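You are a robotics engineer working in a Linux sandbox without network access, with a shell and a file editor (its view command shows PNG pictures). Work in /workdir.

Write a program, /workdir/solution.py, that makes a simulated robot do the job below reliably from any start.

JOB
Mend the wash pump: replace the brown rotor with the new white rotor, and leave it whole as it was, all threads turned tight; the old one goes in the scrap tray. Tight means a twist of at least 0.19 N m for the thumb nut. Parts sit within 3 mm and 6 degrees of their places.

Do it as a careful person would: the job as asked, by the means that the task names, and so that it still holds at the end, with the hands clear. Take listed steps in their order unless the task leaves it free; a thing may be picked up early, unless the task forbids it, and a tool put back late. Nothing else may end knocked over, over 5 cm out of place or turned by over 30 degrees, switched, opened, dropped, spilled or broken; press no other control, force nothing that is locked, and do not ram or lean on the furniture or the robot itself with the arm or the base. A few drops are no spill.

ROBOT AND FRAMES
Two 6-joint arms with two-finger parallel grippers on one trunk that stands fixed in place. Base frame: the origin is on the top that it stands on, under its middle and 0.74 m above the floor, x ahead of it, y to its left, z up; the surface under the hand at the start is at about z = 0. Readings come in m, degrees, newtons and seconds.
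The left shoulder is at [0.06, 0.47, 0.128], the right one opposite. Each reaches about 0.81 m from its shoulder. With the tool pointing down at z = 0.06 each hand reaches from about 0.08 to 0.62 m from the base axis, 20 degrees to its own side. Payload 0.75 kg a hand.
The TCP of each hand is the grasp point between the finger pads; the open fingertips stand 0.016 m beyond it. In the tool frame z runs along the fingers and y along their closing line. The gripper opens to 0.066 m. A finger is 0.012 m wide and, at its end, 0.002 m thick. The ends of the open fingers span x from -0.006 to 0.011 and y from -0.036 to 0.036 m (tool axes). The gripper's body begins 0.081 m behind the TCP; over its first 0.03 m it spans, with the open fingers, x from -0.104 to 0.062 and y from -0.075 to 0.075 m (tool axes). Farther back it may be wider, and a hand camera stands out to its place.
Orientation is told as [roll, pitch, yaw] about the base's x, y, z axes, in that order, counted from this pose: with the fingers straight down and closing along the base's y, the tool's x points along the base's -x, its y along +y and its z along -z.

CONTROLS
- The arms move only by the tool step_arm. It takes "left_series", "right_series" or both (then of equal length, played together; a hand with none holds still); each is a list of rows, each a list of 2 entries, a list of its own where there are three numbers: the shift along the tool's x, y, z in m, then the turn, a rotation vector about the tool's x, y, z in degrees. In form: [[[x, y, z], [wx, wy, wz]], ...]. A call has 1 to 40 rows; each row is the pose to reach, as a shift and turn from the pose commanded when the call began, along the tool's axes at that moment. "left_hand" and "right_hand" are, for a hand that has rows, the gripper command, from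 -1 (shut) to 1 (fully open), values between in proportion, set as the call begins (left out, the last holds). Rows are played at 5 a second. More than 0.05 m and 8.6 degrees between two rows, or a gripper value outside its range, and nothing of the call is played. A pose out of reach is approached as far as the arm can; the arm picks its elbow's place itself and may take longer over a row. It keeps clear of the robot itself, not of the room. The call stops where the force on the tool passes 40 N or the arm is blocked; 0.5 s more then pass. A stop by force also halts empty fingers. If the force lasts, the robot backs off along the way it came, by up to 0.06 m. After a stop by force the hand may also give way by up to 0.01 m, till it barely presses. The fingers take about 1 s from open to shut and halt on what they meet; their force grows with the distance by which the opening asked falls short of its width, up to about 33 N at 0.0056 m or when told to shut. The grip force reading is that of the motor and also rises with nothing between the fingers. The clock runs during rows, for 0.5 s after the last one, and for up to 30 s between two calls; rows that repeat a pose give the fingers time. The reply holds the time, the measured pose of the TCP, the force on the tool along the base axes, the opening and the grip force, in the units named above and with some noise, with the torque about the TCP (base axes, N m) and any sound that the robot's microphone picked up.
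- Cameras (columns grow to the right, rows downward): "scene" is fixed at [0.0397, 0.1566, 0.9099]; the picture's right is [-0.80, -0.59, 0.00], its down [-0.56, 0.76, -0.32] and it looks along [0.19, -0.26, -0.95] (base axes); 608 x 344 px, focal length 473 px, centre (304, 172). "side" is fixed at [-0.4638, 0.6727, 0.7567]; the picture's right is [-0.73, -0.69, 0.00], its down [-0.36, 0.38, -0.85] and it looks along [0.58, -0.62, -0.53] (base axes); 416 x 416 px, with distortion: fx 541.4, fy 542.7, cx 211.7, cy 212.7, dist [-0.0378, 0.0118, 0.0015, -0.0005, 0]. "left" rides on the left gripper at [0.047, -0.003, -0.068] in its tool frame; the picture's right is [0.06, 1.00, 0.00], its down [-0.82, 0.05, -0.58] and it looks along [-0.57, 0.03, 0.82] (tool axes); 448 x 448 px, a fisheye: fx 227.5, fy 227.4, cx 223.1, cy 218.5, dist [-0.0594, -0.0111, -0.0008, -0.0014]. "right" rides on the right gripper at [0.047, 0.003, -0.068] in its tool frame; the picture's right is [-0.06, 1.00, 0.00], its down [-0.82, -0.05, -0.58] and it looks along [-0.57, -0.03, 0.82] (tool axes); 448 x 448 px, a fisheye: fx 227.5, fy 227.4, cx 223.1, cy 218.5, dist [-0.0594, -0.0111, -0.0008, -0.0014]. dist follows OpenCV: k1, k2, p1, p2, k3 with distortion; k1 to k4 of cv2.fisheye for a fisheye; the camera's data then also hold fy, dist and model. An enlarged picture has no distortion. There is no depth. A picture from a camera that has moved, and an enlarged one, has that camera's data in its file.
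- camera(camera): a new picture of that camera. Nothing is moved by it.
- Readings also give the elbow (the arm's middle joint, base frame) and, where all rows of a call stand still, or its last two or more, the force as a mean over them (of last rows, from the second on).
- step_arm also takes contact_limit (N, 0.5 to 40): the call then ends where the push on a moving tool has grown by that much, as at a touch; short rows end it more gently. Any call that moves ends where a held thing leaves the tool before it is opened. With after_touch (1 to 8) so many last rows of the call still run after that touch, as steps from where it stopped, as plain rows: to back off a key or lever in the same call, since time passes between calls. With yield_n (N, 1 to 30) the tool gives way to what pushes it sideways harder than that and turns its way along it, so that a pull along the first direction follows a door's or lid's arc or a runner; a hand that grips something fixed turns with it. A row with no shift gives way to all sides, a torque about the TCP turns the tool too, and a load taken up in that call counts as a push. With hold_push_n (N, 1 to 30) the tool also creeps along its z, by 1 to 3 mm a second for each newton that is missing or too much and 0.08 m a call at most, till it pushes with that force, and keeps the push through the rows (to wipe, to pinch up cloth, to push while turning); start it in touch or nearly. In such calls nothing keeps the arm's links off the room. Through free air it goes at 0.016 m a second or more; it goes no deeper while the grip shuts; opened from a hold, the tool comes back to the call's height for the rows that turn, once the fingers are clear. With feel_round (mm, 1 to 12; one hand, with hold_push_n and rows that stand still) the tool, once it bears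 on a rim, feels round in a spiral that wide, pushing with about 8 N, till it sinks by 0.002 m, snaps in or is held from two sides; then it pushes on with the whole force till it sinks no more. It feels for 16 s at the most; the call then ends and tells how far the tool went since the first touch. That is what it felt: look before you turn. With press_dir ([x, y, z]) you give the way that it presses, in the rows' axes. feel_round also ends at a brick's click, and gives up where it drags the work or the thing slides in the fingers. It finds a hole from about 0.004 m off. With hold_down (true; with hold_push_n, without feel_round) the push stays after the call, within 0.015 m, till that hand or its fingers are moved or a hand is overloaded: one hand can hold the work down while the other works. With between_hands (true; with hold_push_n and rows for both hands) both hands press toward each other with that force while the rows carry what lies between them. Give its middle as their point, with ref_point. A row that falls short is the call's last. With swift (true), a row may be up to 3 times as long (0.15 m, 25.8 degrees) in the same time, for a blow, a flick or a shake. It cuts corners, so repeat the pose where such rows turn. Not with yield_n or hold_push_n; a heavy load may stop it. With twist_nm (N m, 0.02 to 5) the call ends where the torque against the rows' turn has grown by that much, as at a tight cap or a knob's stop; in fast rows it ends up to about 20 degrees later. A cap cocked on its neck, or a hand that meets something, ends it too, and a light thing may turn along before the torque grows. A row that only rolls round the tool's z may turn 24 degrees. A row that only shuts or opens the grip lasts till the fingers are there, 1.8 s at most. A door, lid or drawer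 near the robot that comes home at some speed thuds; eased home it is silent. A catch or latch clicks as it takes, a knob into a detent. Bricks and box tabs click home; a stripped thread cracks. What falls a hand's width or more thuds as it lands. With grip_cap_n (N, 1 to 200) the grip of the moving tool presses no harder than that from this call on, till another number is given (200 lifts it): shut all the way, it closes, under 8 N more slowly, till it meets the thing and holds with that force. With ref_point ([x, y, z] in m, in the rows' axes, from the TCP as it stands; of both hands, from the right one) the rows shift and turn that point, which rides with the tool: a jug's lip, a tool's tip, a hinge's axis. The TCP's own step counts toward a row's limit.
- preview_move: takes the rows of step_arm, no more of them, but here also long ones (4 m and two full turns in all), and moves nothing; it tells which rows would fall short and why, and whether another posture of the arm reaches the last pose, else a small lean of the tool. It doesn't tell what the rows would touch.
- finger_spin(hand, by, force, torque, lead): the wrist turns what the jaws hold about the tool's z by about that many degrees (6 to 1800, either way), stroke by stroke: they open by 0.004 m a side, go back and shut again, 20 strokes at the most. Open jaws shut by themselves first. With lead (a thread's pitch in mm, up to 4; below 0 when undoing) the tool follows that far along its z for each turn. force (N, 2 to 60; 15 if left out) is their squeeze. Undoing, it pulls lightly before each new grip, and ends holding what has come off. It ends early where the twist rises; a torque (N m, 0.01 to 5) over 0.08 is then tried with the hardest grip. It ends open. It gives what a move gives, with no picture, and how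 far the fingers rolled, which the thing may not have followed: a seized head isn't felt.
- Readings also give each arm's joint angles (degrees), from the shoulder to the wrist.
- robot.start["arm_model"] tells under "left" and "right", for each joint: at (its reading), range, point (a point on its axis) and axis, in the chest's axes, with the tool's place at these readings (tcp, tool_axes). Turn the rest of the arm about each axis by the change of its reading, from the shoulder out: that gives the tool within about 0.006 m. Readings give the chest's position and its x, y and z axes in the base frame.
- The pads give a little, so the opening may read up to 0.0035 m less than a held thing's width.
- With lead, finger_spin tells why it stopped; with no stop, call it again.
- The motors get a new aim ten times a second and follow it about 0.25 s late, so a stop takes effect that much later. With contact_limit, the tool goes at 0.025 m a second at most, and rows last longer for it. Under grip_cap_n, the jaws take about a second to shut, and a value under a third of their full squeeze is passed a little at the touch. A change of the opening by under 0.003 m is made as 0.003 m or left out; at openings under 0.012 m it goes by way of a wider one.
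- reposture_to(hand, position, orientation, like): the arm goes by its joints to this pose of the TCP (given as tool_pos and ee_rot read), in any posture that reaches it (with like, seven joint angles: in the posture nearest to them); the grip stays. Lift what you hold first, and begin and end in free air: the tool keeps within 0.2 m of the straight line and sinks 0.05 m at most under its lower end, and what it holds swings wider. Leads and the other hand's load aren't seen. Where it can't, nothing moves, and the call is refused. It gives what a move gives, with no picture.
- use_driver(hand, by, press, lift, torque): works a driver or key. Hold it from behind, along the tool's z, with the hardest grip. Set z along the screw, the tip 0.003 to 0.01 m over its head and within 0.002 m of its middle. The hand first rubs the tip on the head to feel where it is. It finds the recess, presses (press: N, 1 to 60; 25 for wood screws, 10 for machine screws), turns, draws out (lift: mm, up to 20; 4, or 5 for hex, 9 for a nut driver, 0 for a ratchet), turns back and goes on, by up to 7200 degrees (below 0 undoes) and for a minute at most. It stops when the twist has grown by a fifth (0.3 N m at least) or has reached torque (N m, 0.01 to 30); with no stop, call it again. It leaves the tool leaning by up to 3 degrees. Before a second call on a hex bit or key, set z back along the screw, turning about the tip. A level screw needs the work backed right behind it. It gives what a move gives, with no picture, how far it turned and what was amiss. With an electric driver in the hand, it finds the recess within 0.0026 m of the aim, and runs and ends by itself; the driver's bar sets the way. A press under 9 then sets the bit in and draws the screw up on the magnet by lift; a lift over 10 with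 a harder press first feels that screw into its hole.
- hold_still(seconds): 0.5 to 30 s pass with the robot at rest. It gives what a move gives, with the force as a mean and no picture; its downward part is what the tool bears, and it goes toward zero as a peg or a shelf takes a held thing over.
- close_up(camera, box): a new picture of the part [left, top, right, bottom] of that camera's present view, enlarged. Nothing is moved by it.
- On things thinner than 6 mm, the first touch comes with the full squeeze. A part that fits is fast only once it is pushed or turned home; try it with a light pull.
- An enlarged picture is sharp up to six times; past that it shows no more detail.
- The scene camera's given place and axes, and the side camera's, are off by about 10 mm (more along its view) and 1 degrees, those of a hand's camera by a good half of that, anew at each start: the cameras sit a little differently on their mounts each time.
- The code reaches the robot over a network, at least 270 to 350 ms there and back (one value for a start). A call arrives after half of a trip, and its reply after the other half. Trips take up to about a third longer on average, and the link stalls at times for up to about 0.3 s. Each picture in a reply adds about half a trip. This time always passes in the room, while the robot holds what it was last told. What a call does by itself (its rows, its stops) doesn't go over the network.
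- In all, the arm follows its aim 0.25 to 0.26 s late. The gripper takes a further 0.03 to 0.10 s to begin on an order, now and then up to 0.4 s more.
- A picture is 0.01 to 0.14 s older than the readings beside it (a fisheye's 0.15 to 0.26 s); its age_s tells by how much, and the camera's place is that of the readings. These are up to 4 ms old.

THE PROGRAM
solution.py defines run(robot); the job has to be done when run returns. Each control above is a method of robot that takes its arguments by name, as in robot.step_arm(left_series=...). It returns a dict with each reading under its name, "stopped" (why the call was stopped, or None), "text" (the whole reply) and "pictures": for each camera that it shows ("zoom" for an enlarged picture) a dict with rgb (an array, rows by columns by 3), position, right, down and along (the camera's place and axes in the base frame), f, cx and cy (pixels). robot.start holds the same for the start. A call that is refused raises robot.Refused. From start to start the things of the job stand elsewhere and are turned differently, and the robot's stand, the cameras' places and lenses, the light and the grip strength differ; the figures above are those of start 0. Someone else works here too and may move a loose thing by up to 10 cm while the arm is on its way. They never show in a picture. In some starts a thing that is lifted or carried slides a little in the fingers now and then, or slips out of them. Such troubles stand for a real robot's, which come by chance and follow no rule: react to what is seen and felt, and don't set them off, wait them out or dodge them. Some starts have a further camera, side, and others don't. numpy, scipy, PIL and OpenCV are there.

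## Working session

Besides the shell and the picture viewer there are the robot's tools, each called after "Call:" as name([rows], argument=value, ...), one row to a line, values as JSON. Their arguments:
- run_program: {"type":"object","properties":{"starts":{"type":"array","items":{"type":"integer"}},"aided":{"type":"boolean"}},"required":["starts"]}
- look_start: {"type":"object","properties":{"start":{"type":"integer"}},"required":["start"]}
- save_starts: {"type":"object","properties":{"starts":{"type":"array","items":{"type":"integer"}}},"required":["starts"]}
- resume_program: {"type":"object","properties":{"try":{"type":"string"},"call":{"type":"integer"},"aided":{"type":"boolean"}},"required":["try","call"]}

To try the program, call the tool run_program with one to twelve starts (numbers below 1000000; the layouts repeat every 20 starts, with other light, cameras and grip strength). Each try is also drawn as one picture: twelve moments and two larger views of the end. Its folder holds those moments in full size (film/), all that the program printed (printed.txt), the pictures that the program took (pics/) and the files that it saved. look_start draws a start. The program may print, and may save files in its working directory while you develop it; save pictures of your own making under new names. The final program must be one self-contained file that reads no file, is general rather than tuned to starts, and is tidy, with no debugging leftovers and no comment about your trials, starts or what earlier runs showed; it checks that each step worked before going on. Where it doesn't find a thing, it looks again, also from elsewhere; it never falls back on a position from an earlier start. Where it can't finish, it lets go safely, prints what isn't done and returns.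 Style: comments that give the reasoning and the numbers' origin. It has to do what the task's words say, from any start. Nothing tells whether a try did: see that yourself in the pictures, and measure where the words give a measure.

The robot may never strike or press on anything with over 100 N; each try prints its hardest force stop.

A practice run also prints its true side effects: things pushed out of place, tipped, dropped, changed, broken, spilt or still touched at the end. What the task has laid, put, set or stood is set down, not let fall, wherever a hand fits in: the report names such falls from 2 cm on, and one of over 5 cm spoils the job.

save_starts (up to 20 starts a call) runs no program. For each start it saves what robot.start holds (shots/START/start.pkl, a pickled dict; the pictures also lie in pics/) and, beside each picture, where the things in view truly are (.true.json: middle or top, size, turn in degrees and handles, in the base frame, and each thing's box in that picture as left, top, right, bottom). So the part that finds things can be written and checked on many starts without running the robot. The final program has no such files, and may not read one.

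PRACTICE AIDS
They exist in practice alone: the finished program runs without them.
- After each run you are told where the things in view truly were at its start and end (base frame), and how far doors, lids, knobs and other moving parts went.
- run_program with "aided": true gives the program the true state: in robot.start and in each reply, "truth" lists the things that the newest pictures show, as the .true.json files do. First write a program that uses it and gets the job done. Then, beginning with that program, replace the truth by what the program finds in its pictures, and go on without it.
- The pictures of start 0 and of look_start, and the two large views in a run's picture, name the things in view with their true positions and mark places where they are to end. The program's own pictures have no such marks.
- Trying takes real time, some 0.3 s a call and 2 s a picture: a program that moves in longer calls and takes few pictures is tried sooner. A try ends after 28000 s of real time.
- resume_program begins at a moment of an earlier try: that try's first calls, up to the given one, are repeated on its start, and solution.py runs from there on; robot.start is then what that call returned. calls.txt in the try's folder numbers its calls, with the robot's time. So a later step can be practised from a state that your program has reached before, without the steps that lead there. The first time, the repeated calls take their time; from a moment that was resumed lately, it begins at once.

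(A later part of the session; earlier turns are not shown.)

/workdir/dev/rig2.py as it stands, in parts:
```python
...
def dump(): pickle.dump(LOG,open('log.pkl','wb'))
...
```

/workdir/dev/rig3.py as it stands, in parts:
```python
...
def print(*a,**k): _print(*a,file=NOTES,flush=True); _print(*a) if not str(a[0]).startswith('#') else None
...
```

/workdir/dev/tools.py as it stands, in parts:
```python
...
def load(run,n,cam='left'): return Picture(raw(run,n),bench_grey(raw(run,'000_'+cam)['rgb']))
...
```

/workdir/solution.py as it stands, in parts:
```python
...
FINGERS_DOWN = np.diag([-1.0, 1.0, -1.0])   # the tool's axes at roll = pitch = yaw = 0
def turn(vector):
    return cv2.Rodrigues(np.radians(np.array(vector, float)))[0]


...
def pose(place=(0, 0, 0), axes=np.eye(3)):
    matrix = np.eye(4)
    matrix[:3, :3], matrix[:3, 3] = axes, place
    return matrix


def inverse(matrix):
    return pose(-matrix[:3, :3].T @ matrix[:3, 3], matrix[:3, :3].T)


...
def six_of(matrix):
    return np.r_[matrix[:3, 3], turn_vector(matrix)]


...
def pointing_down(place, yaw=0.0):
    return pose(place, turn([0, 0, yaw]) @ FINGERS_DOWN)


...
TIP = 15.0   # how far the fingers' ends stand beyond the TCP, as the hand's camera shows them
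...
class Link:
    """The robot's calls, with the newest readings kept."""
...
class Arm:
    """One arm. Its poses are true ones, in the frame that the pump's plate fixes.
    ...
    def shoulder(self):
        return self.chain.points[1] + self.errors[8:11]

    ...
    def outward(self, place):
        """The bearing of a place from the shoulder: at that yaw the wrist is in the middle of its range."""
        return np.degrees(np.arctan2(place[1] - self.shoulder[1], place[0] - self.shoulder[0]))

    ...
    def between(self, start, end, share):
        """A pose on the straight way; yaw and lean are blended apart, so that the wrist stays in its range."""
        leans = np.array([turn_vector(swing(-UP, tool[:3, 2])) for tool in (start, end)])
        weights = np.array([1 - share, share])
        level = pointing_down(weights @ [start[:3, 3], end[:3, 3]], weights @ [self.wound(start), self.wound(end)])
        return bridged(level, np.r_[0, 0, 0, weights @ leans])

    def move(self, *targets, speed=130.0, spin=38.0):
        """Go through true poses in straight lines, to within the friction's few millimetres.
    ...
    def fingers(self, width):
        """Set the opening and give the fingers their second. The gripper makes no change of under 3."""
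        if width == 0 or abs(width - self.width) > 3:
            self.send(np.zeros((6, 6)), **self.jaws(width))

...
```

```bash
cd /workdir; cat src/10_geometry.py; grep -n "def hand_points" -A42 src/*.py | head -80; python - <<'E'
import json
for n in ('416_zoom','421_left','437_zoom','451_zoom','466_zoom'):
    print(n,json.load(open(f'/workdir/runs/036_start117/pics/{n}.json')))
E
```

```text
"""Mend the wash pump: change the brown rotor for the white one.

The pump is a stack on a fixed plate: motor, rotor, diffuser ring, housing, and two thumb nuts on the motor's
studs. As its leaflet tells, nuts, housing and ring come off and are stood on bare bench, the brown rotor goes
in the scrap tray, and the white rotor, ring, housing and nuts go back on.

The parts fit with little play, while the arms' readings are off by millimetres and degrees. So every pose is
measured by fitting a part's outline to an enlarged picture from the hand's camera, and the plate, which
cannot move, serves as the frame for all of them. Each step ends with a look at what it has done. A part that is
not where it should be is sought, picked up however it lies, and stood upright before the step is tried again.
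"""

from contextlib import suppress
from functools import partial
from itertools import product

import cv2
import numpy as np
from scipy.spatial.transform import Rotation

# ---------------------------------------------------------------------------
# Frames. Lengths are in mm and angles in degrees; a pose is a 4 x 4 matrix.
# ---------------------------------------------------------------------------

UP = np.array([0.0, 0.0, 1.0])
FINGERS_DOWN = np.diag([-1.0, 1.0, -1.0])   # the tool's axes at roll = pitch = yaw = 0


def turn(vector):
    return cv2.Rodrigues(np.radians(np.array(vector, float)))[0]


def turn_vector(matrix):
    return Rotation.from_matrix(matrix[:3, :3]).as_rotvec(degrees=True)


def pose(place=(0, 0, 0), axes=np.eye(3)):
    matrix = np.eye(4)
    matrix[:3, :3], matrix[:3, 3] = axes, place
    return matrix


def inverse(matrix):
    return pose(-matrix[:3, :3].T @ matrix[:3, 3], matrix[:3, :3].T)


def carry(matrix, points):
    return np.asarray(points, float) @ matrix[:3, :3].T + matrix[:3, 3]


def nudge(six):
    """The pose for a shift and a rotation vector."""
    return pose(six[:3], turn(six[3:]))


def six_of(matrix):
    return np.r_[matrix[:3, 3], turn_vector(matrix)]


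def gap(target, actual):
    """The shift and the turn, in the outer frame's axes, that lead from one pose to another."""
    return np.r_[target[:3, 3] - actual[:3, 3], turn_vector(target[:3, :3] @ actual[:3, :3].T)]


def bridged(matrix, six):
    return pose(matrix[:3, 3] + six[:3], turn(six[3:]) @ matrix[:3, :3])


def pointing_down(place, yaw=0.0):
    return pose(place, turn([0, 0, yaw]) @ FINGERS_DOWN)


def shifted(matrix, by):
    return pose(matrix[:3, 3] + by, matrix[:3, :3])


def upright(place, yaw=0.0):
    return pose(place, turn([0, 0, yaw]))


def yaw_of(matrix):
    """The yaw of a part or of a tool that points down; both have y level."""
    return np.degrees(np.arctan2(-matrix[0, 1], matrix[1, 1]))


def tilt_of(matrix):
    """How far a part's axis is from upright; 180 less the slant of a tool."""
    return np.degrees(np.arccos(np.clip(matrix[2, 2], -1, 1)))


def unit(vectors):
    vectors = np.asarray(vectors, float)
    return vectors / (np.linalg.norm(vectors, axis=-1, keepdims=True) + 1e-12)


def length(vector):
    return float(np.linalg.norm(vector))


def swing(start, end):
    """The shortest rotation that takes one direction to another."""
    axis = np.cross(start, end)
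    return turn(unit(axis) * np.degrees(np.arctan2(length(axis), np.dot(start, end))))

src/30_parts.py:36:def hand_points(width):
src/30_parts.py-37-    """Points all over the fingers, the camera and the gripper's body, in the tool's frame."""
src/30_parts.py-38-    points = []
src/30_parts.py-39-    for back in np.arange(0, 96, 6):
src/30_parts.py-40-        inner, outer = width / 2 + 0.1 * back, min(width / 2 + 2.5 + 0.43 * back, 75)
src/30_parts.py-41-        points += [(x, side * y, TIP - back) for side in (-1, 1) for y in (inner, (inner + outer) / 2, outer)
src/30_parts.py-42-                   for x in np.linspace(-2 - 0.36 * back, 8.3 + 0.2 * back, 3)]
src/30_parts.py-43-    points += [(x, y, z) for x in (32, 47, 64) for y in (-15, 0, 15) for z in (-60, -72)]
src/30_parts.py-44-    points += [(x, y, -81) for x in np.linspace(-104, 62, 15) for y in np.linspace(-75, 75, 13)]
src/30_parts.py-45-    points += [(x, y, z) for x in np.linspace(-104, 70, 6) for y in np.linspace(-75, 75, 6) for z in (-111, -150)]
src/30_parts.py-46-    return np.array(points)
src/30_parts.py-47-
src/30_parts.py-48-
src/30_parts.py-49-def hand_margins(points):
src/30_parts.py-50-    """Only the fingers' shape is known exactly, so the camera and the body count as 8 larger."""
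src/30_parts.py-51-    return np.where(points[:, 2] < -55, 8.0, 0.0)
src/30_parts.py-52-
src/30_parts.py-53-
src/30_parts.py-54-class Thing:
src/30_parts.py-55-    """Something with known edges and a known bulk, and the pose at which it was last seen."""
src/30_parts.py-56-
src/30_parts.py-57-    solids = []
src/30_parts.py-58-    rough = 0.1      # how far its true edges stray from the outline
src/30_parts.py-59-    lost_at = None   # while its pose is unknown: where it was last
src/30_parts.py-60-
src/30_parts.py-61-    def __init__(self, name, pose=None):
src/30_parts.py-62-        self.name, self.pose = name, pose
src/30_parts.py-63-
src/30_parts.py-64-    def unhidden(self, rows, eye, beyond=False):
src/30_parts.py-65-        """The edges that the thing itself does not hide; with beyond, those that do not have it behind them."""
src/30_parts.py-66-        cores = [(*spine, radius - 0.8, low + 0.8, high - 0.8) for *spine, radius, low, high in self.solids]
src/30_parts.py-67-        return rows[~hidden(rows[:, :3], eye, cores, beyond)]
src/30_parts.py-68-
src/30_parts.py-69-    def outline(self, eye):
src/30_parts.py-70-        """The edges that show from a place in the thing's own frame."""
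src/30_parts.py-71-        return self.unhidden(self.edges(eye), eye)
src/30_parts.py-72-
src/30_parts.py-73-    def refined(self, picture, view):
src/30_parts.py-74-        """A fitted pose with what the outline cannot tell put right."""
src/30_parts.py-75-        return view
src/30_parts.py-76-
src/30_parts.py-77-    @property
src/30_parts.py-78-    def span(self):
416_zoom {'position': [0.2048, 0.361, 0.1507], 'right': [-0.0356, 0.9989, 0.0283], 'down': [0.8195, 0.0131, 0.5729], 'along': [0.5719, 0.0436, -0.8192], 'f': 363.9, 'cx': 236.4, 'cy': 289.4, 'age_s': 0.214}
421_left {'position': [0.2476, 0.3638, 0.3258], 'right': [0.4063, 0.9133, 0.0282], 'down': [0.749, -0.3505, 0.5623], 'along': [0.5234, -0.2074, -0.8265], 'f': 227.5, 'cx': 223.1, 'cy': 218.5, 'fy': 227.4, 'dist': [-0.0594, -0.0111, -0.0008, -0.0014], 'model': 'fisheye', 'age_s': 0.237}
437_zoom {'position': [0.2416, 0.3939, 0.1471], 'right': [0.178, -0.983, -0.0454], 'down': [-0.6739, -0.1553, 0.7223], 'along': [-0.7171, -0.0979, -0.6901], 'f': 429.8, 'cx': 229.2, 'cy': 482.9, 'age_s': 0.232}
451_zoom {'position': [0.1925, 0.3238, 0.1424], 'right': [-0.9825, -0.1829, -0.0376], 'down': [-0.1495, 0.6498, 0.7452], 'along': [-0.1118, 0.7378, -0.6657], 'f': 379.6, 'cx': 279.8, 'cy': 445.0, 'age_s': 0.244}
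466_zoom {'position': [0.1499, 0.3769, 0.163], 'right': [-0.1808, 0.9826, 0.0423], 'down': [0.9035, 0.1489, 0.402], 'along': [0.3888, 0.1109, -0.9147], 'f': 465.7, 'cx': 238.8, 'cy': 292.8, 'age_s': 0.218}
```

```bash
cd /workdir; grep -l preview_move dev/*.py runs/*/solution.py 2>/dev/null | head; grep -c preview_move runs/*/calls.txt | grep -v ':0'; ls -t dev | head -30; cat dev/mock.py
```

```text
dev/e9.py
dev/x2.py
runs/019_start16/solution.py
runs/028_start0/solution.py
runs/029_start0/solution.py
runs/019_start16/calls.txt:120
runs/028_start0/calls.txt:108
runs/029_start0/calls.txt:180
src_v28
m7.py
tools.py
x4.py
x3.py
src_v28b
resume.py
t51.py
t50.py
src_v28a
t49.py
t48.py
m12.py
mock.py
m11.py
t47.py
e9.py
t46.py
vp.py
src_v27
rig3.py
t45.py
m10.py
t44.py
t43.py
t42.py
xn_head.py
solution_023.py
t41.py
src_v23
# kinematic dry run with mocked vision: tests the planning and the recovery logic
exec(open('/workdir/dev/tools.py').read())
import traceback,time,io,contextlib
from types import SimpleNamespace as NS
from multiprocessing import Pool
W=None
def note(*a): pass
def _cyl(a,b,r,n=48):
    a,b=np.array(a,float),np.array(b,float); R=swing(UP,unit(b-a)); c=circle((0,0,0),r,1,count=n)[:,:3]@R.T
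    return np.vstack([a+c,b+c])
_P=np.vstack([_cyl((0,0,0),(0,0,32),28.75),_cyl((0,0,32),(0,0,56),14.9),_cyl((20,-8.7,16.5),(60,-8.7,16.5),9)]+[_cyl((0,y,0),(0,y,32),8) for y in STUDS])-(3,-1,24)
_C=circle((0,0,0),1,1,count=96)[:,:3]
def topple(axes):
    """the housing's axes after it has rolled to rest"""
    step=2.0; h=lambda D:(D@_P.T).max(-1)
    while step>0.1:
        D=(-UP*np.cos(np.radians(step))+_C*np.sin(np.radians(step))); k=np.argmin(h(D@axes))
        if h(D[k]@axes)<h(-UP@axes)-1e-9: axes=swing(D[k],-UP)@axes
        else: step/=2
    return swing(axes[:,2],UP)@axes if axes[2,2]>0.99 else swing(axes[:,2],-UP)@axes if axes[2,2]<-0.99 else axes
def _nut(n,p): x=Nut(n,0); x.pose=p; return x
TROUBLES=(Trouble,)
class World:
    class Refused(Exception): pass
    roll=0.5
    def __init__(s,layout,seed,p):
        s.rng=np.random.default_rng(seed); s.p=p; s.log=[]; s.calls=0; s.clock=0; s.drops=0; s.hits={}
        s.start=pickle.load(open(f'/workdir/shots/{layout}/start.pkl','rb')); T={}
        for f in glob.glob(f'/workdir/shots/{layout}/pics/*.true.json'):
            for x in json.load(open(f))['things']: T[x['name']]=x
        T.setdefault('leaflet',dict(centre=[0.52,0.15,0],yaw=-90))
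        c=lambda n:1000*np.array(T[n]['centre'])*(1,1,0)
        P=upright(c('pump motor')+(14,0,0))
        s.plate,s.motor=Plate('plate',P),Motor('motor',P); s.mast=Mast('mast',np.eye(4))
        s.leaflet=Leaflet('leaflet',upright(c('leaflet'),T['leaflet']['yaw']+90)@pose((-96.5,0,0)))
        s.trueleaf=Thing('leaflet',s.leaflet.pose); s.trueleaf.solids=[(x+15,-195,x+15,195,15,0,min(2*x,265)) for x in range(2,190,6)]
        s.tray=Thing('tray',upright(c('scrap tray'),T['scrap tray']['yaw'])); s.tray.solids=[(-73,y,73,y,2,0,30) for y in (-53,53)]+[(x,-53,x,53,2,0,30) for x in (-73,73)]
        s.parts={p.name:p for p in [_nut('first thumb nut',P@pose((0,52,90))),_nut('second thumb nut',P@pose((0,-52,90))),Housing('housing',P@pose((0,0,58))),Ring('diffuser ring',P@pose((0,0,58))),Rotor('brown rotor'),Rotor('white rotor')]}
        s.parts['brown rotor'].pose=P@pose((0,0,32)); s.parts['white rotor'].pose=upright(c('white rotor'))
        s.block=Thing('block',upright((P[0,3]-55,-165,0),90)); s.block.solids=[(-45,y,45,y,8,0,30) for y in(-14,0,14)]
        s.feet=[Thing('foot',pose((60,y,0))) for y in(470,-470)]
        for f in s.feet: f.solids=[(0,0,0,0,105,0,10),(0,0,0,0,72,10,80),(-100,0,-150,0,55,0,40)]
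        s.bench=Bench([s.plate,s.motor,s.mast,s.trueleaf,s.tray]+s.feet+list(s.parts.values()))
        if all(distances(carry(inverse(t.pose),carry(s.block.pose,s.block.skin(15))),t.solids).min()>0 for t in s.bench.things): s.bench.things.append(s.block)
        s.arms={}
        for side in('left','right'):
            ch=Chain(s.start,side); q=np.array(s.start[side+'_joint angles'])[Chain.JOINTS]
            s.arms[side]=NS(chain=ch,q=q,tool=ch.solve(q)[0],width=66.,held=None,shoulder=ch.points[1],side=side)
        s.start.update(s.reply())
    def say(s,*a): s.log.append(f'{s.calls} '+' '.join(str(x) for x in a))
    def reply(s,stopped=None,text=''):
        r=dict(stopped=stopped,text=text,clock=s.clock)
        for side,a in s.arms.items():
            r.update({side+'_tool_pos':a.tool[:3,3]/1000,side+'_ee_rot':Rotation.from_matrix(a.tool[:3,:3]@FINGERS_DOWN).as_euler('xyz',degrees=True),side+'_joint angles':np.insert(a.q,2,0),side+'_width':a.width/1000,side+'_torque':[0,0,getattr(a,'twist',0.1)]})
        return r
    def stud(s,p):
        l=carry(inverse(s.plate.pose),p.pose[:3,3]); return isinstance(p,Nut) and min(length(l[:2]-(0,y)) for y in STUDS)<2 and l[2]<97
    def rest(s,p,xy,tilt,yaw):
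        if isinstance(p,Housing): axes=topple(p.pose[:3,:3] if yaw is None else Rotation.random(random_state=int(s.rng.integers(1e9))).as_matrix())
        else: axes=turn([0,0,yaw])@turn([tilt,0,0])
        l=carry(inverse(s.tray.pose),np.r_[xy,0]); z=4*(abs(l[0])<73 and abs(l[1])<53)
        p.pose=pose(np.r_[xy-axes[:2,2]*p.height/2,z-(p.skin()@axes[2]).min()],axes)
    def free(s,p): return all(distances(carry(inverse(t.pose),carry(p.pose,p.skin(-0.3))),t.solids).min()>0 for t in s.bench.things if t is not p) and distances(carry(inverse(s.plate.pose),p.middle[None]*(1,1,0)),s.plate.solids)[0]>0
    def fall(s,p):
        at=p.middle[:2]; s.drops+=1
        for k in range(500):
            s.rest(p,at+s.rng.normal(0,45+k/4,2),s.rng.choice(p.rests),s.rng.uniform(0,360))
            if s.free(p): break
        if s.rng.random()<s.roll:
            way=turn([0,0,s.rng.uniform(0,360)])[0]
            for k in range(60):
                old=p.pose; p.pose=shifted(old,2*way)
                if not s.free(p) or p.middle[0]<-120: p.pose=old; break
        s.say('DROP',p.name,p.middle.round(),round(tilt_of(p.pose)))
    def step_arm(s,**k):
        s.calls+=1; side='left' if 'left_series' in k else 'right'; a=s.arms[side]; rows=k[side+'_series']; text=''
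        assert 1<=len(rows)<=40
        where=[f.name for f in traceback.extract_stack() if f.filename.endswith(('60_job.py','70_mend.py')) and f.name not in('run','persist','move_part','put')]
        if side+'_hand' in k:
            w=33*(k[side+'_hand']+1)
            if w==0 and not a.held:
                w0=a.width; a.width=0
                ys=np.arange(-33,33.1,0.25); pads=np.array([(3,y,z) for z in (TIP-2,TIP-6,TIP-10) for y in ys]); best=0
                for p in s.parts.values():
                    if p.name in('diffuser ring','brown rotor','white rotor') and p.pose[2,3]>30 and any(q is not p and not isinstance(q,Nut) and q.radius!=17 and q.name<'z' and q.pose[2,3]>50 and length((q.pose-p.pose)[:2,3])<3 and (q.name=='housing' or p.radius==17) for q in s.parts.values()): continue
                    inside=(distances(carry(inverse(p.pose)@a.tool,pads),p.solids)<0)&(np.abs(pads[:,1])<w0/2+1)
                    if inside.sum()>best: best=inside.sum(); got=p; span=np.ptp(pads[inside,1])
                if best>10 and isinstance(got,Nut) and abs(got.pose[:3,2]@a.tool[:3,1])>0.8:
                    ax=got.pose[:3,2]; c=got.middle; R=swing(ax,a.tool[:3,1]*np.sign(ax@a.tool[:3,1]))@got.pose[:3,:3]; got.pose=pose(c-7*R[:,2],R); span=14
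                if best>10: p=got; a.held=p; p.grip=inverse(a.tool)@p.pose; a.width=span-0.8; a.z0=a.tool[2,3]; a.slip=s.rng.random()<s.p and s.drops<3
            elif w>0:
                a.width=w; p=a.held; a.held=None
                if p is not None and p.pose[2,3]<28 or p is not None and tilt_of(p.pose)>10:
                    t=tilt_of(p.pose); low=carry(p.pose,p.skin())[:,2].min(); n=min(p.rests,key=lambda r:abs(r-t)+(0 if r else -20 if isinstance(p,Nut) else 15))
                    if low>12: s.say('LET FALL',p.name,low)
                    yaw=yaw_of(p.pose) if t<10 else np.degrees(np.arctan2(p.pose[0,2],-p.pose[1,2]))
                    if isinstance(p,Housing): yaw=None
                    s.rest(p,p.middle[:2],n,yaw); s.say('set',p.name,p.middle.round(),round(t),'->',round(tilt_of(p.pose)))
                elif p is not None and not s.stud(p): p.pose[2,3]=max(p.pose[2,3],p.seat)
        t0=a.tool; last=np.eye(4)
        for i,(sh,ro) in enumerate(rows):
            n=nudge(np.r_[1000*np.array(sh),ro]); d=six_of(inverse(last)@n); last=n; s.clock+=0.2
            if length(d[:3])>50 or length(d[3:])>(24 if length(d[3:5])<1e-6 else 8.6): raise s.Refused(f'row {d}')
            q,miss=a.chain.angles_for(t0@n,a.q)
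            if miss>0.5: text='out of reach'; s.hits['reach '+'>'.join(where)]=miss
            old=a.tool; a.q=q; a.tool=a.chain.solve(q)[0]; p=a.held
            if p is not None and s.stud(p) and where[-1] in('stroke','tighten'):
                z=p.pose[2,3]-d[5]/360; a.twist=0.1+max(0,90-z)*360*0.012; p.pose[2,3]=min(z,96); p.grip=inverse(a.tool)@p.pose
                if z<90-0.03 and 'twist_nm' in k: return s.reply('twist')
            elif p is not None:
                p.pose=a.tool@p.grip
                if a.slip and a.tool[2,3]>a.z0+20: a.held=None; a.width=0; s.fall(p); return s.reply('held thing left the tool')
            if length(d)>4 or i==len(rows)-1:
                for t in s.bench.things:
                    if t is p or t not in(s.mast,s.trueleaf) and a.tool[2,3]>190: continue
                    load=carry(p.grip,p.skin()) if p is not None and where[-1] in('travel',) else None
                    r=Bench.room(NS(heights=s.bench.heights,known=lambda ig:[t]),a,a.tool,a.width,(),load)
                    if r<-4.5: key='hit bench ' if r==Bench.room(NS(heights=s.bench.heights,known=lambda ig:[]),a,a.tool,a.width,(),load) else f'hit {t.name} '; key=key+'>'.join(where); s.hits[key]=min(r,s.hits.get(key,0))
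        return s.reply(None,text)
    def truemap(s):
        m=np.zeros(GRID.shape[:2],bool)
        l=carry(inverse(s.tray.pose),GRID); m|=(np.abs(l[...,0])<78)&(np.abs(l[...,1])<58)
        for t in s.bench.things:
            near=np.linalg.norm(GRID-t.pose[:3,3]*(1,1,0),axis=-1)<t.span+60
            for z in(4,12,25): m[near]|=distances(carry(inverse(t.pose),GRID[near]+z*UP),t.solids)<1
        return m
def _picture(self,points=None): W.calls+=1; return NS(pose=self.tool@self.mount())
Arm.picture=_picture
def _sight(self,arm,thing,slack,reach=25,depths=(0,)):
    W.calls+=1; t=W.parts.get(thing.name)
    if t is None: return True
    if length(t.middle-thing.middle)>15 or t.pose[:3,2]@thing.pose[:3,2]<0.9: return False
    thing.pose=t.pose.copy(); return True
Crew.sight=_sight
def _see_plate(self,arm,guess=None): W.calls+=1; arm.learnt=True; return True
Crew.see_plate=_see_plate
def _scene(self): self.leaflet.pose=W.leaflet.pose; return [NS(pose=pose((40,150,910)))]
Crew.scene_pictures=_scene
best_fit=lambda *a,**k:NS(share=1,view=a[2])
find_pump=lambda p:W.plate.pose
find_tray=lambda p:W.tray.pose[:3,3]+4*UP if length((p.pose-W.tray.pose)[:2,3])<0.8*p.pose[2,3] else None
def _survey(self,picture):
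    eye=picture.pose[:3,3]; seen=np.linalg.norm(GRID-eye,axis=-1)<1.45*eye[2]; plain=~W.truemap()
    shown=~self.hides(GRID[seen],eye,margin=5)
    self.bare[seen],self.clutter[seen]=shown&plain[seen],shown&~plain[seen]
    self.heights=30.0*cv2.morphologyEx(self.clutter.astype(np.uint8),cv2.MORPH_OPEN,np.ones((2,2),np.uint8))
Bench.survey=_survey
def spots_like(picture,part,tops):
    c=carry(W.parts[part.name].pose,part.heart*UP); c[2]=part.heart
    return c[None] if length((picture.pose[:3,3]-c)[:2])<(0.9 if picture.pose[2,3]>250 else 1.5)*picture.pose[2,3] else np.zeros((0,3))
likely_poses=lambda picture,part,spot,sup:[W.parts[part.name].pose]
def _judge(self,arm,picture,part,guesses):
    t=W.parts[part.name]; return [NS(pose=t.pose.copy(),share=float(length((g-t.pose)[:3,3])<12),colour=1,worth=1 if length((g-t.pose)[:3,3])<12 else -9,count=50) for g in guesses]
Repair.judge=_judge
import functools
_hp=hand_points; _hpc=functools.lru_cache(None)(_hp); hand_points=lambda w:_hpc(round(w))
WIGGLE=WIGGLE[-8:]*0
Arm.tool_at=lambda s,q,e=None:s.chain.solve(q)[0]
_af=Chain.angles_for
Chain.angles_for=lambda s,t,q,f=None:_af(s,t,q)
_hid=hidden
def hidden(points,eye,solids,beyond=False):
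    out=np.zeros(len(points),bool); ray=points[:,:2]-eye[:2]; n=(ray**2).sum(1)+1e-9
    for so in solids:
        c=np.array([so[0]+so[2],so[1]+so[3]])/2; R=np.hypot(so[2]-so[0],so[3]-so[1])/2+so[4]
        t=np.clip(ray@(c-eye[:2])/n,np.clip((eye[2]-so[6])/(eye[2]-points[:,2]+1e-9),0,1),1); k=(((eye[:2]+t[:,None]*ray-c)**2).sum(1)<R*R)&~out
        if k.any(): out[k]=_hid(points[k],eye,[so])
    return out
def one(a):
    global W
    W=World(*a); t=time.process_time(); out=io.StringIO()
    class O:
        def write(s,x): x.strip() and W.say('>>',x)
    with contextlib.redirect_stdout(O()):
        try: run(W)
        except Exception: W.say(traceback.format_exc())
    ok='mended' in W.log[-2]
    L=W.log if (not ok or V) else [l for l in W.log if 'DROP' in l or '>>' in l and 'slipped' not in l and 'left the tool' not in l and 'N m' not in l and 'mended' not in l]
    return f'== {a} {"ok" if ok else "FAIL"} calls {W.calls} cpu {time.process_time()-t:.0f}\n'+''.join('   '+l+'\n' for l in L)+''.join(f'   !! {k} {v:.1f}\n' for k,v in W.hits.items())
if __name__=='__main__':
    p=float(sys.argv[1]); seed=int(sys.argv[2]); L=[int(x) for x in sys.argv[3:]] or range(20); V=len(L)<3
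    for r in Pool(2).imap(one,[(l,seed*100+l,p) for l in L]): print(r,end='',flush=True)
```

```bash
cd /workdir; cat dev/x2.py; cat dev/e9.py; head -c 5000 runs/029_start0/printed.txt; ls runs/029_start0 runs/028_start0; cat dev/m7.py; cat dev/m11.py; cat dev/m12.py; cat dev/tools.py | head -30
```

```text
import pickle,re
def run(robot):
    link=Link(robot); arm=Arm(link,'left'); other=Arm(link,'right'); OUT=[]
    for a in (arm,other): a.move(pointing_down((300,a.shoulder[1],260)))
    for z in (15,60,120,190,260,330):
        for start in ((200,110,0),(40,230,0),(-130,190,0),(230,0,0)):
            for dyaw,lean in ((0,0),(90,0),(-90,0),(150,0),(0,35)):
                start=np.array(start,float); way=-unit(start); yaw=arm.outward(start)+dyaw
                axes=turn([0,0,yaw])@FINGERS_DOWN
                if lean: axes=turn(np.cross(-UP,way)*lean)@axes
                T=[arm.between(arm.aim,pose(start+z*UP,axes),s) for s in (.33,.66)]+[pose(start+z*UP+5*k*way,axes) for k in range(38)]
                rows=[six_of(inverse(arm.aim)@t) for t in T]
                try: r=robot.preview_move(left_series=[[(x[:3]/1000).tolist(),x[3:].tolist()] for x in rows])['text']
                except robot.Refused as e: r='REF '+str(e)
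                OUT.append((z,start,dyaw,lean,T,r))
    print(OUT[0][-1]); print(OUT[70][-1])
    pickle.dump((OUT,robot.start),open('body.pkl','wb'))

import re
def run(robot):
    link=Link(robot); arm=Arm(link,'right')
    arm.move(pointing_down((300,-400,200),15))
    def ok(b,r,z,lean,spin):
        ahead=turn([0,0,b])
        axes=ahead@turn([0,lean,0])@turn([0,0,spin])@FINGERS_DOWN
        T=pose(np.array([60,-470,0])+ahead@(r,0,z),axes)@pose((0,0,-TIP))
        rows=[six_of(inverse(arm.aim)@x) for x in (shifted(T,ahead@(90,0,90)),T)]
        return 'every row is in reach' in robot.preview_move(right_series=[[(w[:3]/1000).tolist(),w[3:].tolist()] for w in rows])['text']
    def limit(b,z,lean,spin):
        lo,hi=70,166
        while hi-lo>1.5:
            m=(lo+hi)/2
            if ok(b,m,z,lean,spin): hi=m
            else: lo=m
        return hi
    for w in (66,25):
        arm.fingers(w); print('width',arm.width)
        for spin in (0,90):
            for lean in (25,45):
                print(w,'spin',spin,'lean',lean,[(z,limit(35,z,lean,spin)) for z in ((6,12,20,40) if w==25 else (12,))])
    print('bearing',[(b,limit(b,6,45,0)) for b in range(0,100,10)])
width 66.10000000000001
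66 spin 0 lean 25 [(12, 107.5)]
66 spin 0 lean 45 [(12, 101.5)]
66 spin 90 lean 25 [(12, 143.5)]
66 spin 90 lean 45 [(12, 137.5)]
width 25.2
25 spin 0 lean 25 [(6, 112.0), (12, 115.0), (20, 116.5), (40, 121.0)]
25 spin 0 lean 45 [(6, 104.5), (12, 109.0), (20, 115.0), (40, 121.0)]
25 spin 90 lean 25 [(6, 125.5), (12, 125.5), (20, 125.5), (40, 127.0)]
25 spin 90 lean 45 [(6, 118.0), (12, 119.5), (20, 124.0), (40, 124.0)]
bearing [(0, 100.0), (10, 103.0), (20, 106.0), (30, 106.0), (40, 106.0), (50, 104.5), (60, 100.0), (70, 97.0), (80, 95.5), (90, 100.0)]
runs/028_start0:
calls.txt
film
film.png
pics
printed.txt
solution.py

runs/029_start0:
calls.txt
film
film.png
pics
printed.txt
solution.py
# one fallen part, to be stood up on bare bench
exec(open('/workdir/dev/mock.py').read().split("if __name__")[0])
def case(seed):
    global W
    rng=np.random.default_rng(seed); layout=seed%20; W=World(layout,seed,0); W.roll=0.7; job=Repair(W); t=time.process_time()
    job.plate.pose=job.motor.pose=W.plate.pose; job.leaflet.pose=W.leaflet.pose; job.tray=find_tray(NS(pose=raised(W.tray.pose,500)))
    order=job.nuts+[job.housing,job.ring,job.old_rotor,job.new_rotor]; k=rng.integers(6); k=int(os.environ.get('K',k)); part=order[k]
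    for p in order: p.pose=W.parts[p.name].pose
    for a in(job.left,job.right): a.learnt=True
    for y in(-200,200): job.bench.survey(NS(pose=pose((200,y,400))))
    for a in(job.left,job.right): a.move(job.rest_pose(a))
    for p in order[:min(k,4)]:
        p.pose=W.parts[p.name].pose=upright(job.bench.free_places(p,job.parking(job.left),35)[0]); job.bench.survey(NS(pose=pose((200,200,400))))
    if k==5: job.old_rotor.pose=W.parts['brown rotor'].pose=upright(job.tray)
    job.working=job.arm_for(part,part.middle); W.fall(W.parts[part.name]); part.lose(); picks=[]
    g=job.grasp
    def grasp(arm,p,girth): g(arm,p,girth); picks.append((arm.side[0],round(girth),round(p.lean)))
    job.grasp=grasp; sc=getattr(job,'plan_slide',None)
    def slide(arm,p): r=sc(arm,p); picks.append(f'slide {bool(r)}'); return r
    job.plan_slide=slide
    class O:
        def write(s,x): x.strip() and W.say('>>',x)
    ok=True
    with contextlib.redirect_stdout(O()):
        try: job.persist(lambda:job.move_part(part,lambda p:p.stands and p.pose[2,3]<5 and any(type(x) is tuple for x in picks)))
        except Trouble as e: ok=False; W.say('STOP',e)
    return f'{seed} {"ok" if ok else "FAIL"} cpu {time.process_time()-t:.0f} {W.log[0]} {picks}\n'+''.join('      '+l+'\n' for l in W.log[1:] if '>>' in l or not ok or V)+''.join(f'      !! {k} {v:.1f}\n' for k,v in W.hits.items())
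if __name__=='__main__':
    A=sys.argv[1:]; L=range(*map(int,A[0].split(':'))) if ':' in A[0] else [int(x) for x in A]; V=len(L)<3
    for r in Pool(2).imap(case,L): print(r,end='',flush=True)
# a fallen part that rolls up against an arm's foot
exec(open('/workdir/dev/m7.py').read().rsplit('if __name__',1)[0])
def fall(s,p):
    s.drops+=1
    for k in range(500):
        y=s.rng.choice([470,-470]); b=-np.sign(y)*s.rng.uniform(5,105); way=-turn([0,0,b])[:,0]
        s.rest(p,(np.array([60,y,0])-170*way)[:2],s.rng.choice(p.rests[1:2]*3+p.rests),s.rng.uniform(0,360))
        if s.free(p): break
    for k in range(160):
        old=p.pose; p.pose=shifted(old,0.5*way)
        if not s.free(p): p.pose=old; break
    s.say('DROP',p.name,p.middle.round(),'tilt',round(tilt_of(p.pose)),'top out',round(np.degrees(np.arccos(-p.pose[:3,2]@way))),'r',round(length(p.middle[:2]-(60,y))))
World.fall=fall
if __name__=='__main__':
    A=sys.argv[1:]; L=range(*map(int,A[0].split(':'))) if ':' in A[0] else [int(x) for x in A]; V=len(L)<3
    for r in Pool(2).imap(case,L): print(r,end='',flush=True)
# why no hold at the foot
exec(open('/workdir/dev/m11.py').read().rsplit('if __name__',1)[0])
def rooms(job,arm,tool,width=None,load=None):
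    b=job.bench; w=width or arm.width
    o={t.name:Bench.room(NS(heights=0*b.heights-999,known=lambda ig:[t]),arm,tool,w,(),load) for t in b.known([arm.held])}
    o['map']=Bench.room(NS(heights=b.heights,known=lambda ig:[]),arm,tool,w,(),load)
    return {k:round(float(v),1) for k,v in o.items() if v<10}
def plan(seed):
    global W
    W=World(seed%20,seed,0); job=Repair(W); job.plate.pose=job.motor.pose=W.plate.pose; job.leaflet.pose=W.leaflet.pose
    order=job.nuts+[job.housing,job.ring,job.old_rotor,job.new_rotor]; part=order[int(os.environ.get('K',1))]
    W.fall(W.parts[part.name])
    for p in order: p.pose=W.parts[p.name].pose
    arm=job.nearer_arm(part.middle); job.bench.survey(NS(pose=pose(part.middle+(50,0,250))))
    tool=job.plan_hold(arm,part,None) if part.stands else None
    tool,girth=job.plan_righting(arm,part) if tool is None else (tool,part.girth)
    out=f'{seed} {W.log[0][24:]} '
    if tool is not None: return out+f'ok {girth} slant {180-tilt_of(tool):.0f} {rooms(job,arm,tool,opening(girth))}'
    best=[]
    for lean, spin in product((40, -40, 20, -20), SPINS):
            axes = turn([0, 0, arm.outward(part.middle) + spin]) @ turn([0, lean, 0]) @ FINGERS_DOWN
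            girth, way = np.ptp(carry(part.pose, part.skin()) @ axes[:, 1]), -60 * unit(axes[:, 2] * (1, 1, 0)) + UP
            tool = pose(part.middle, axes) @ pose((-PAD_MIDDLE, 0, 3 - TIP))
            tool = raised(tool, max(0.0, 2.5 - lowest_tip(tool, opening(girth))))
            stations = [tool, tool @ pose((0, 0, -50)), shifted(tool, way / 2), shifted(tool, way)]
            room = min(job.room(arm, station, opening(girth)) for station in stations)
            if (lean,spin) in((40,0),(20,0)) or room>-4: out+=f'\n    {lean} {spin} {room:.1f} {[bool(arm.reaches(s)) for s in stations]} {[rooms(job,arm,s,opening(girth)) for s in stations]}'
    return out
if __name__=='__main__':
    A=sys.argv[1:]; L=range(*map(int,A[0].split(':'))) if ':' in A[0] else [int(x) for x in A]; V=len(L)<13
    for r in Pool(2).imap(plan,L): print(r,flush=True)
import json,glob,os,sys,pickle
for f in sorted(glob.glob(os.environ.get('SRC','/workdir/src')+'/*.py')): exec(compile(open(f).read(),f,'exec'))
np.set_printoptions(precision=2,suppress=True,linewidth=200)
def rundir(run): return glob.glob(f'/workdir/runs/{int(run):03d}_*')[0] if not str(run).startswith('/') else run
def raw(run,n):
    f=glob.glob(f'{rundir(run)}/pics/{n}*.png')[0][:-4]
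    d=json.load(open(f+'.json')); d={k:(np.array(v) if isinstance(v,list) else v) for k,v in d.items()}
    d['rgb']=cv2.imread(f+'.png')[:,:,::-1].copy(); return d
def load(run,n,cam='left'): return Picture(raw(run,n),bench_grey(raw(run,'000_'+cam)['rgb']))
def draw(pic,fits=(),k=1,tag='',outl=()):
    im=np.clip(np.sqrt(np.maximum(pic.rgb,0))*170,0,255).astype(np.uint8)[:,:,::-1]; im=cv2.resize(im,None,fx=k,fy=k,interpolation=cv2.INTER_CUBIC)
    def dot(u,c): 
        if np.abs(u).max()<1e4: cv2.circle(im,tuple(np.rint(((u+0.5)*k-0.5)*16).astype(int)),14,c,-1,cv2.LINE_AA,4)
    for f in fits:
        if not hasattr(f,'rows'): continue
        for u,m in zip(pic.pixels(carry(f.view,f.rows[:,:3])),f.matched): dot(u,(0,255,0) if m else (0,0,255))
    for v,P in outl:
        for u in pic.pixels(carry(v,np.array(P)[:,:3])): dot(u,(255,255,0))
    cv2.putText(im,str(tag),(3,14),0,0.5,(0,255,255),1); return im
def sheet(I,cols=4,out='/workdir/pics/m.png'):
    H=max(i.shape[0] for i in I); W=max(i.shape[1] for i in I)
    I=[np.pad(i,((0,H-i.shape[0]),(0,W-i.shape[1]),(0,0))) for i in I]
    while len(I)%cols: I.append(I[0]*0)
    cv2.imwrite(out,np.vstack([np.hstack(I[i:i+cols]) for i in range(0,len(I),cols)]))
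def six(T): return np.r_[T[:3,3],turn_vector(T)]
def getlog(run): return pickle.load(open(rundir(run)+'/log.pkl','rb'))
def logpic(LOG,n,cam='left'):
    r=LOG[n][2]['pictures']; d=r.get('zoom') or r.get(cam) or list(r.values())[0]
    return Picture(d,bench_grey(LOG[0][2]['pictures'][cam]['rgb']))
def notepic(LOG,n):
```

```bash
cd /workdir; cat runs/019_start16/printed.txt | head -20; cat runs/028_start0/printed.txt | head -30; python - <<'E'
import pickle,re,collections
OUT,st=pickle.load(open('/workdir/runs/019_start16/body.pkl','rb'))
c=collections.Counter(re.sub(r'[-\d.]+','N',o[-1])[:400] for o in OUT)
for k,v in c.most_common(8): print(v,k,'\n')
E
```

```text
left hand would fall short: row 28, 29, 30, 31, 32, 33, 34, 35, 36, 37, 38, 39, 40 (row 28: the arm would meet the robot's body; short by 0.003 m and 0.0 degrees; no clear posture reaches the last pose from here)
left hand would fall short: row 27, 28, 29, 30, 31, 32, 33, 34, 35, 36, 37, 38, 39, 40 (row 27: the arm would meet the robot's body; short by 0.003 m and 0.0 degrees; no clear posture reaches the last pose from here; it does with the tool turned by [8.0, 12.0, 0.0] degrees about the base axes)
0 0 100 wrist 138 right hand would fall short: row 2 (row 2: the arm would meet the robot's body; short by 0.035 m and 0.0 degrees; no clear posture reaches the last pose from here)
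0 0 110 wrist 145 right hand would fall short: row 2 (row 2: the arm would meet the robot's body; short by 0.025 m and 0.0 degrees; no clear posture reaches the last pose from here)
0 0 120 wrist 153 right hand would fall short: row 2 (row 2: the arm would meet the robot's body; short by 0.016 m and 0.0 degrees; no clear posture reaches the last pose from here; it does with the tool turned by [-9.0, 12.0, 0.0] degrees about the base axes)
0 0 135 wrist 165 every row is in reach
0 0 150 wrist 177 every row is in reach
0 0 180 wrist 203 every row is in reach
0 10 100 wrist 165 right hand would fall short: row 2 (row 2: the arm would meet the robot's body; short by 0.024 m and 0.0 degrees; no clear posture reaches the last pose from here)
0 10 110 wrist 173 right hand would fall short: row 2 (row 2: the arm would meet the robot's body; short by 0.015 m and 0.0 degrees; no clear posture reaches the last pose from here)
0 10 120 wrist 182 every row is in reach
0 10 135 wrist 195 every row is in reach
0 10 150 wrist 209 every row is in reach
0 10 180 wrist 236 every row is in reach
0 20 100 wrist 192 right hand would fall short: row 2 (row 2: the arm would meet the robot's body; short by 0.018 m and 0.0 degrees; no clear posture reaches the last pose from here)
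0 20 110 wrist 201 every row is in reach
0 20 120 wrist 210 every row is in reach
0 20 135 wrist 224 every row is in reach
0 20 150 wrist 238 every row is in reach
0 20 180 wrist 266 every row is in reach
0 30 100 wrist 218 right hand would fall short: row 2 (row 2: the arm would meet the robot's body; short by 0.015 m and 0.0 degrees; no clear posture reaches the last pose from here)
0 30 110 wrist 227 every row is in reach
0 30 120 wrist 237 every row is in reach
0 30 135 wrist 251 every row is in reach
0 30 150 wrist 266 every row is in reach
0 30 180 wrist 295 every row is in reach
0 40 100 wrist 242 right hand would fall short: row 2 (row 2: the arm would meet the robot's body; short by 0.005 m and 0.0 degrees; no clear posture reaches the last pose from here; it does with the tool turned by [-10.0, -7.0, 9.0] degrees about the base axes)
0 40 110 wrist 252 every row is in reach
0 40 120 wrist 262 every row is in reach
0 40 135 wrist 277 every row is in reach
0 40 150 wrist 292 every row is in reach
0 40 180 wrist 321 every row is in reach
41 every row is in reach 

8 left hand would fall short: row N, N, N, N, N, N, N, N, N, N, N, N (row N: the arm would meet the robot's body; short by N m and N degrees; no clear posture reaches the last pose from here) 

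8 left hand would fall short: row N, N, N, N, N, N, N, N, N, N, N, N, N, N, N, N, N, N, N, N, N, N, N, N, N, N, N, N, N, N, N, N, N, N, N, N, N, N (row N: joint N at its end (N is at the shoulder); short by N m and N degrees; no clear posture reaches the last pose from here) 

6 left hand would fall short: row N, N, N, N, N, N, N, N, N (row N: the arm would meet the robot's body; short by N m and N degrees; no clear posture reaches the last pose from here) 

5 left hand would fall short: row N, N, N, N, N, N (row N: the arm would meet the robot's body; short by N m and N degrees; no clear posture reaches the last pose from here) 

5 left hand would fall short: row N, N, N, N, N, N, N, N, N, N, N, N, N, N, N, N, N, N, N, N, N, N, N, N, N, N, N, N, N, N, N, N, N, N, N, N, N, N (row N: joint N at its end (N is at the shoulder); short by N m and N degrees; no clear posture reaches the last pose from here; it does with the tool turned by [N, N, N] degrees about the base axes) 

4 left hand would fall short: row N (row N: the arm would meet the robot's body; short by N m and N degrees; no clear posture reaches the last pose from here; it does with the tool turned by [N, N, N] degrees about the base axes) 

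3 left hand would fall short: row N, N, N, N, N, N, N, N, N, N, N, N, N (row N: the arm would meet the robot's body; short by N m and N degrees; no clear posture reaches the last pose from here) 
```

```bash
cd /workdir; cat > dev/e10.py <<'E'

import re,pickle
def run(robot):
    link=Link(robot); arm=Arm(link,'left'); other=Arm(link,'right'); OUT=[]
    for a in (arm,other): a.move(pointing_down((330,a.shoulder[1]*0.85,200),a.outward((330,a.shoulder[1]*0.85))))
    arm.fingers(40); base=arm.shoulder*(1,1,0)
    for b in (-35,-70):
      ahead=turn([0,0,b])
      for z in ((14,41,80,130) if b==-35 else (41,)):
        for lean in (0,12,24,35,-12,-24,-35):
            for spin in (0,30,60,90,120,150,-60,-120) if z==41 and b==-35 else (0,45,90,150):
                axes=ahead@turn([0,0,spin])@turn([0,-lean,0])@FINGERS_DOWN
                P=[pose(base+ahead@(r,0,z),axes)@pose((0,0,-TIP)) for r in np.arange(290,100,-5)]
                T=[arm.between(arm.aim,P[0],s) for s in (.33,.66)]+P
                rows=[six_of(inverse(arm.aim)@t) for t in T]
                try: r=robot.preview_move(left_series=[[(x[:3]/1000).tolist(),x[3:].tolist()] for x in rows])['text']
                except robot.Refused as e: r='REF '+str(e)
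                OUT.append((b,z,lean,spin,T,r))
    pickle.dump((OUT,robot.start,arm.width),open('body.pkl','wb'))
E
(cat src/*.py dev/e10.py) > solution.py
```

```text
(no output)
```

Call:
run_program(starts=[117])

```text
start 117: the program ran to its end; ended at 64 s after 171 calls; force stops 0; side effects: none; picture: runs/037_start117/film.png
truly, at the start (base frame, m): pump motor middle [0.256, 0.08, 0.055], turned -90.0 degrees; white rotor middle [0.177, -0.13, 0.023], turned 161.0 degrees; diffuser ring middle [0.27, 0.08, 0.071], turned -90.0 degrees; pump housing middle [0.286, 0.08, 0.086], turned -90.0 degrees; thumb nut middle [0.27, 0.132, 0.097], turned -90.0 degrees; thumb nut middle [0.27, 0.028, 0.097], turned -90.0 degrees; scrap top [0.338, -0.138, 0.004], turned -85.0 degrees; scrap tray middle [0.338, -0.138, 0.015], turned -85.0 degrees; leaflet middle [0.561, -0.015, 0.133], turned -80.0 degrees
truly, at the end (base frame, m): pump motor middle [0.256, 0.08, 0.055], turned -90.0 degrees; white rotor middle [0.177, -0.13, 0.023], turned 161.0 degrees; diffuser ring middle [0.27, 0.08, 0.071], turned -90.0 degrees; pump housing middle [0.286, 0.08, 0.086], turned -90.0 degrees; thumb nut middle [0.27, 0.132, 0.097], turned -90.0 degrees; thumb nut middle [0.27, 0.028, 0.097], turned -90.0 degrees; scrap top [0.338, -0.138, 0.004], turned -85.0 degrees; scrap tray middle [0.338, -0.138, 0.015], turned -85.0 degrees
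```

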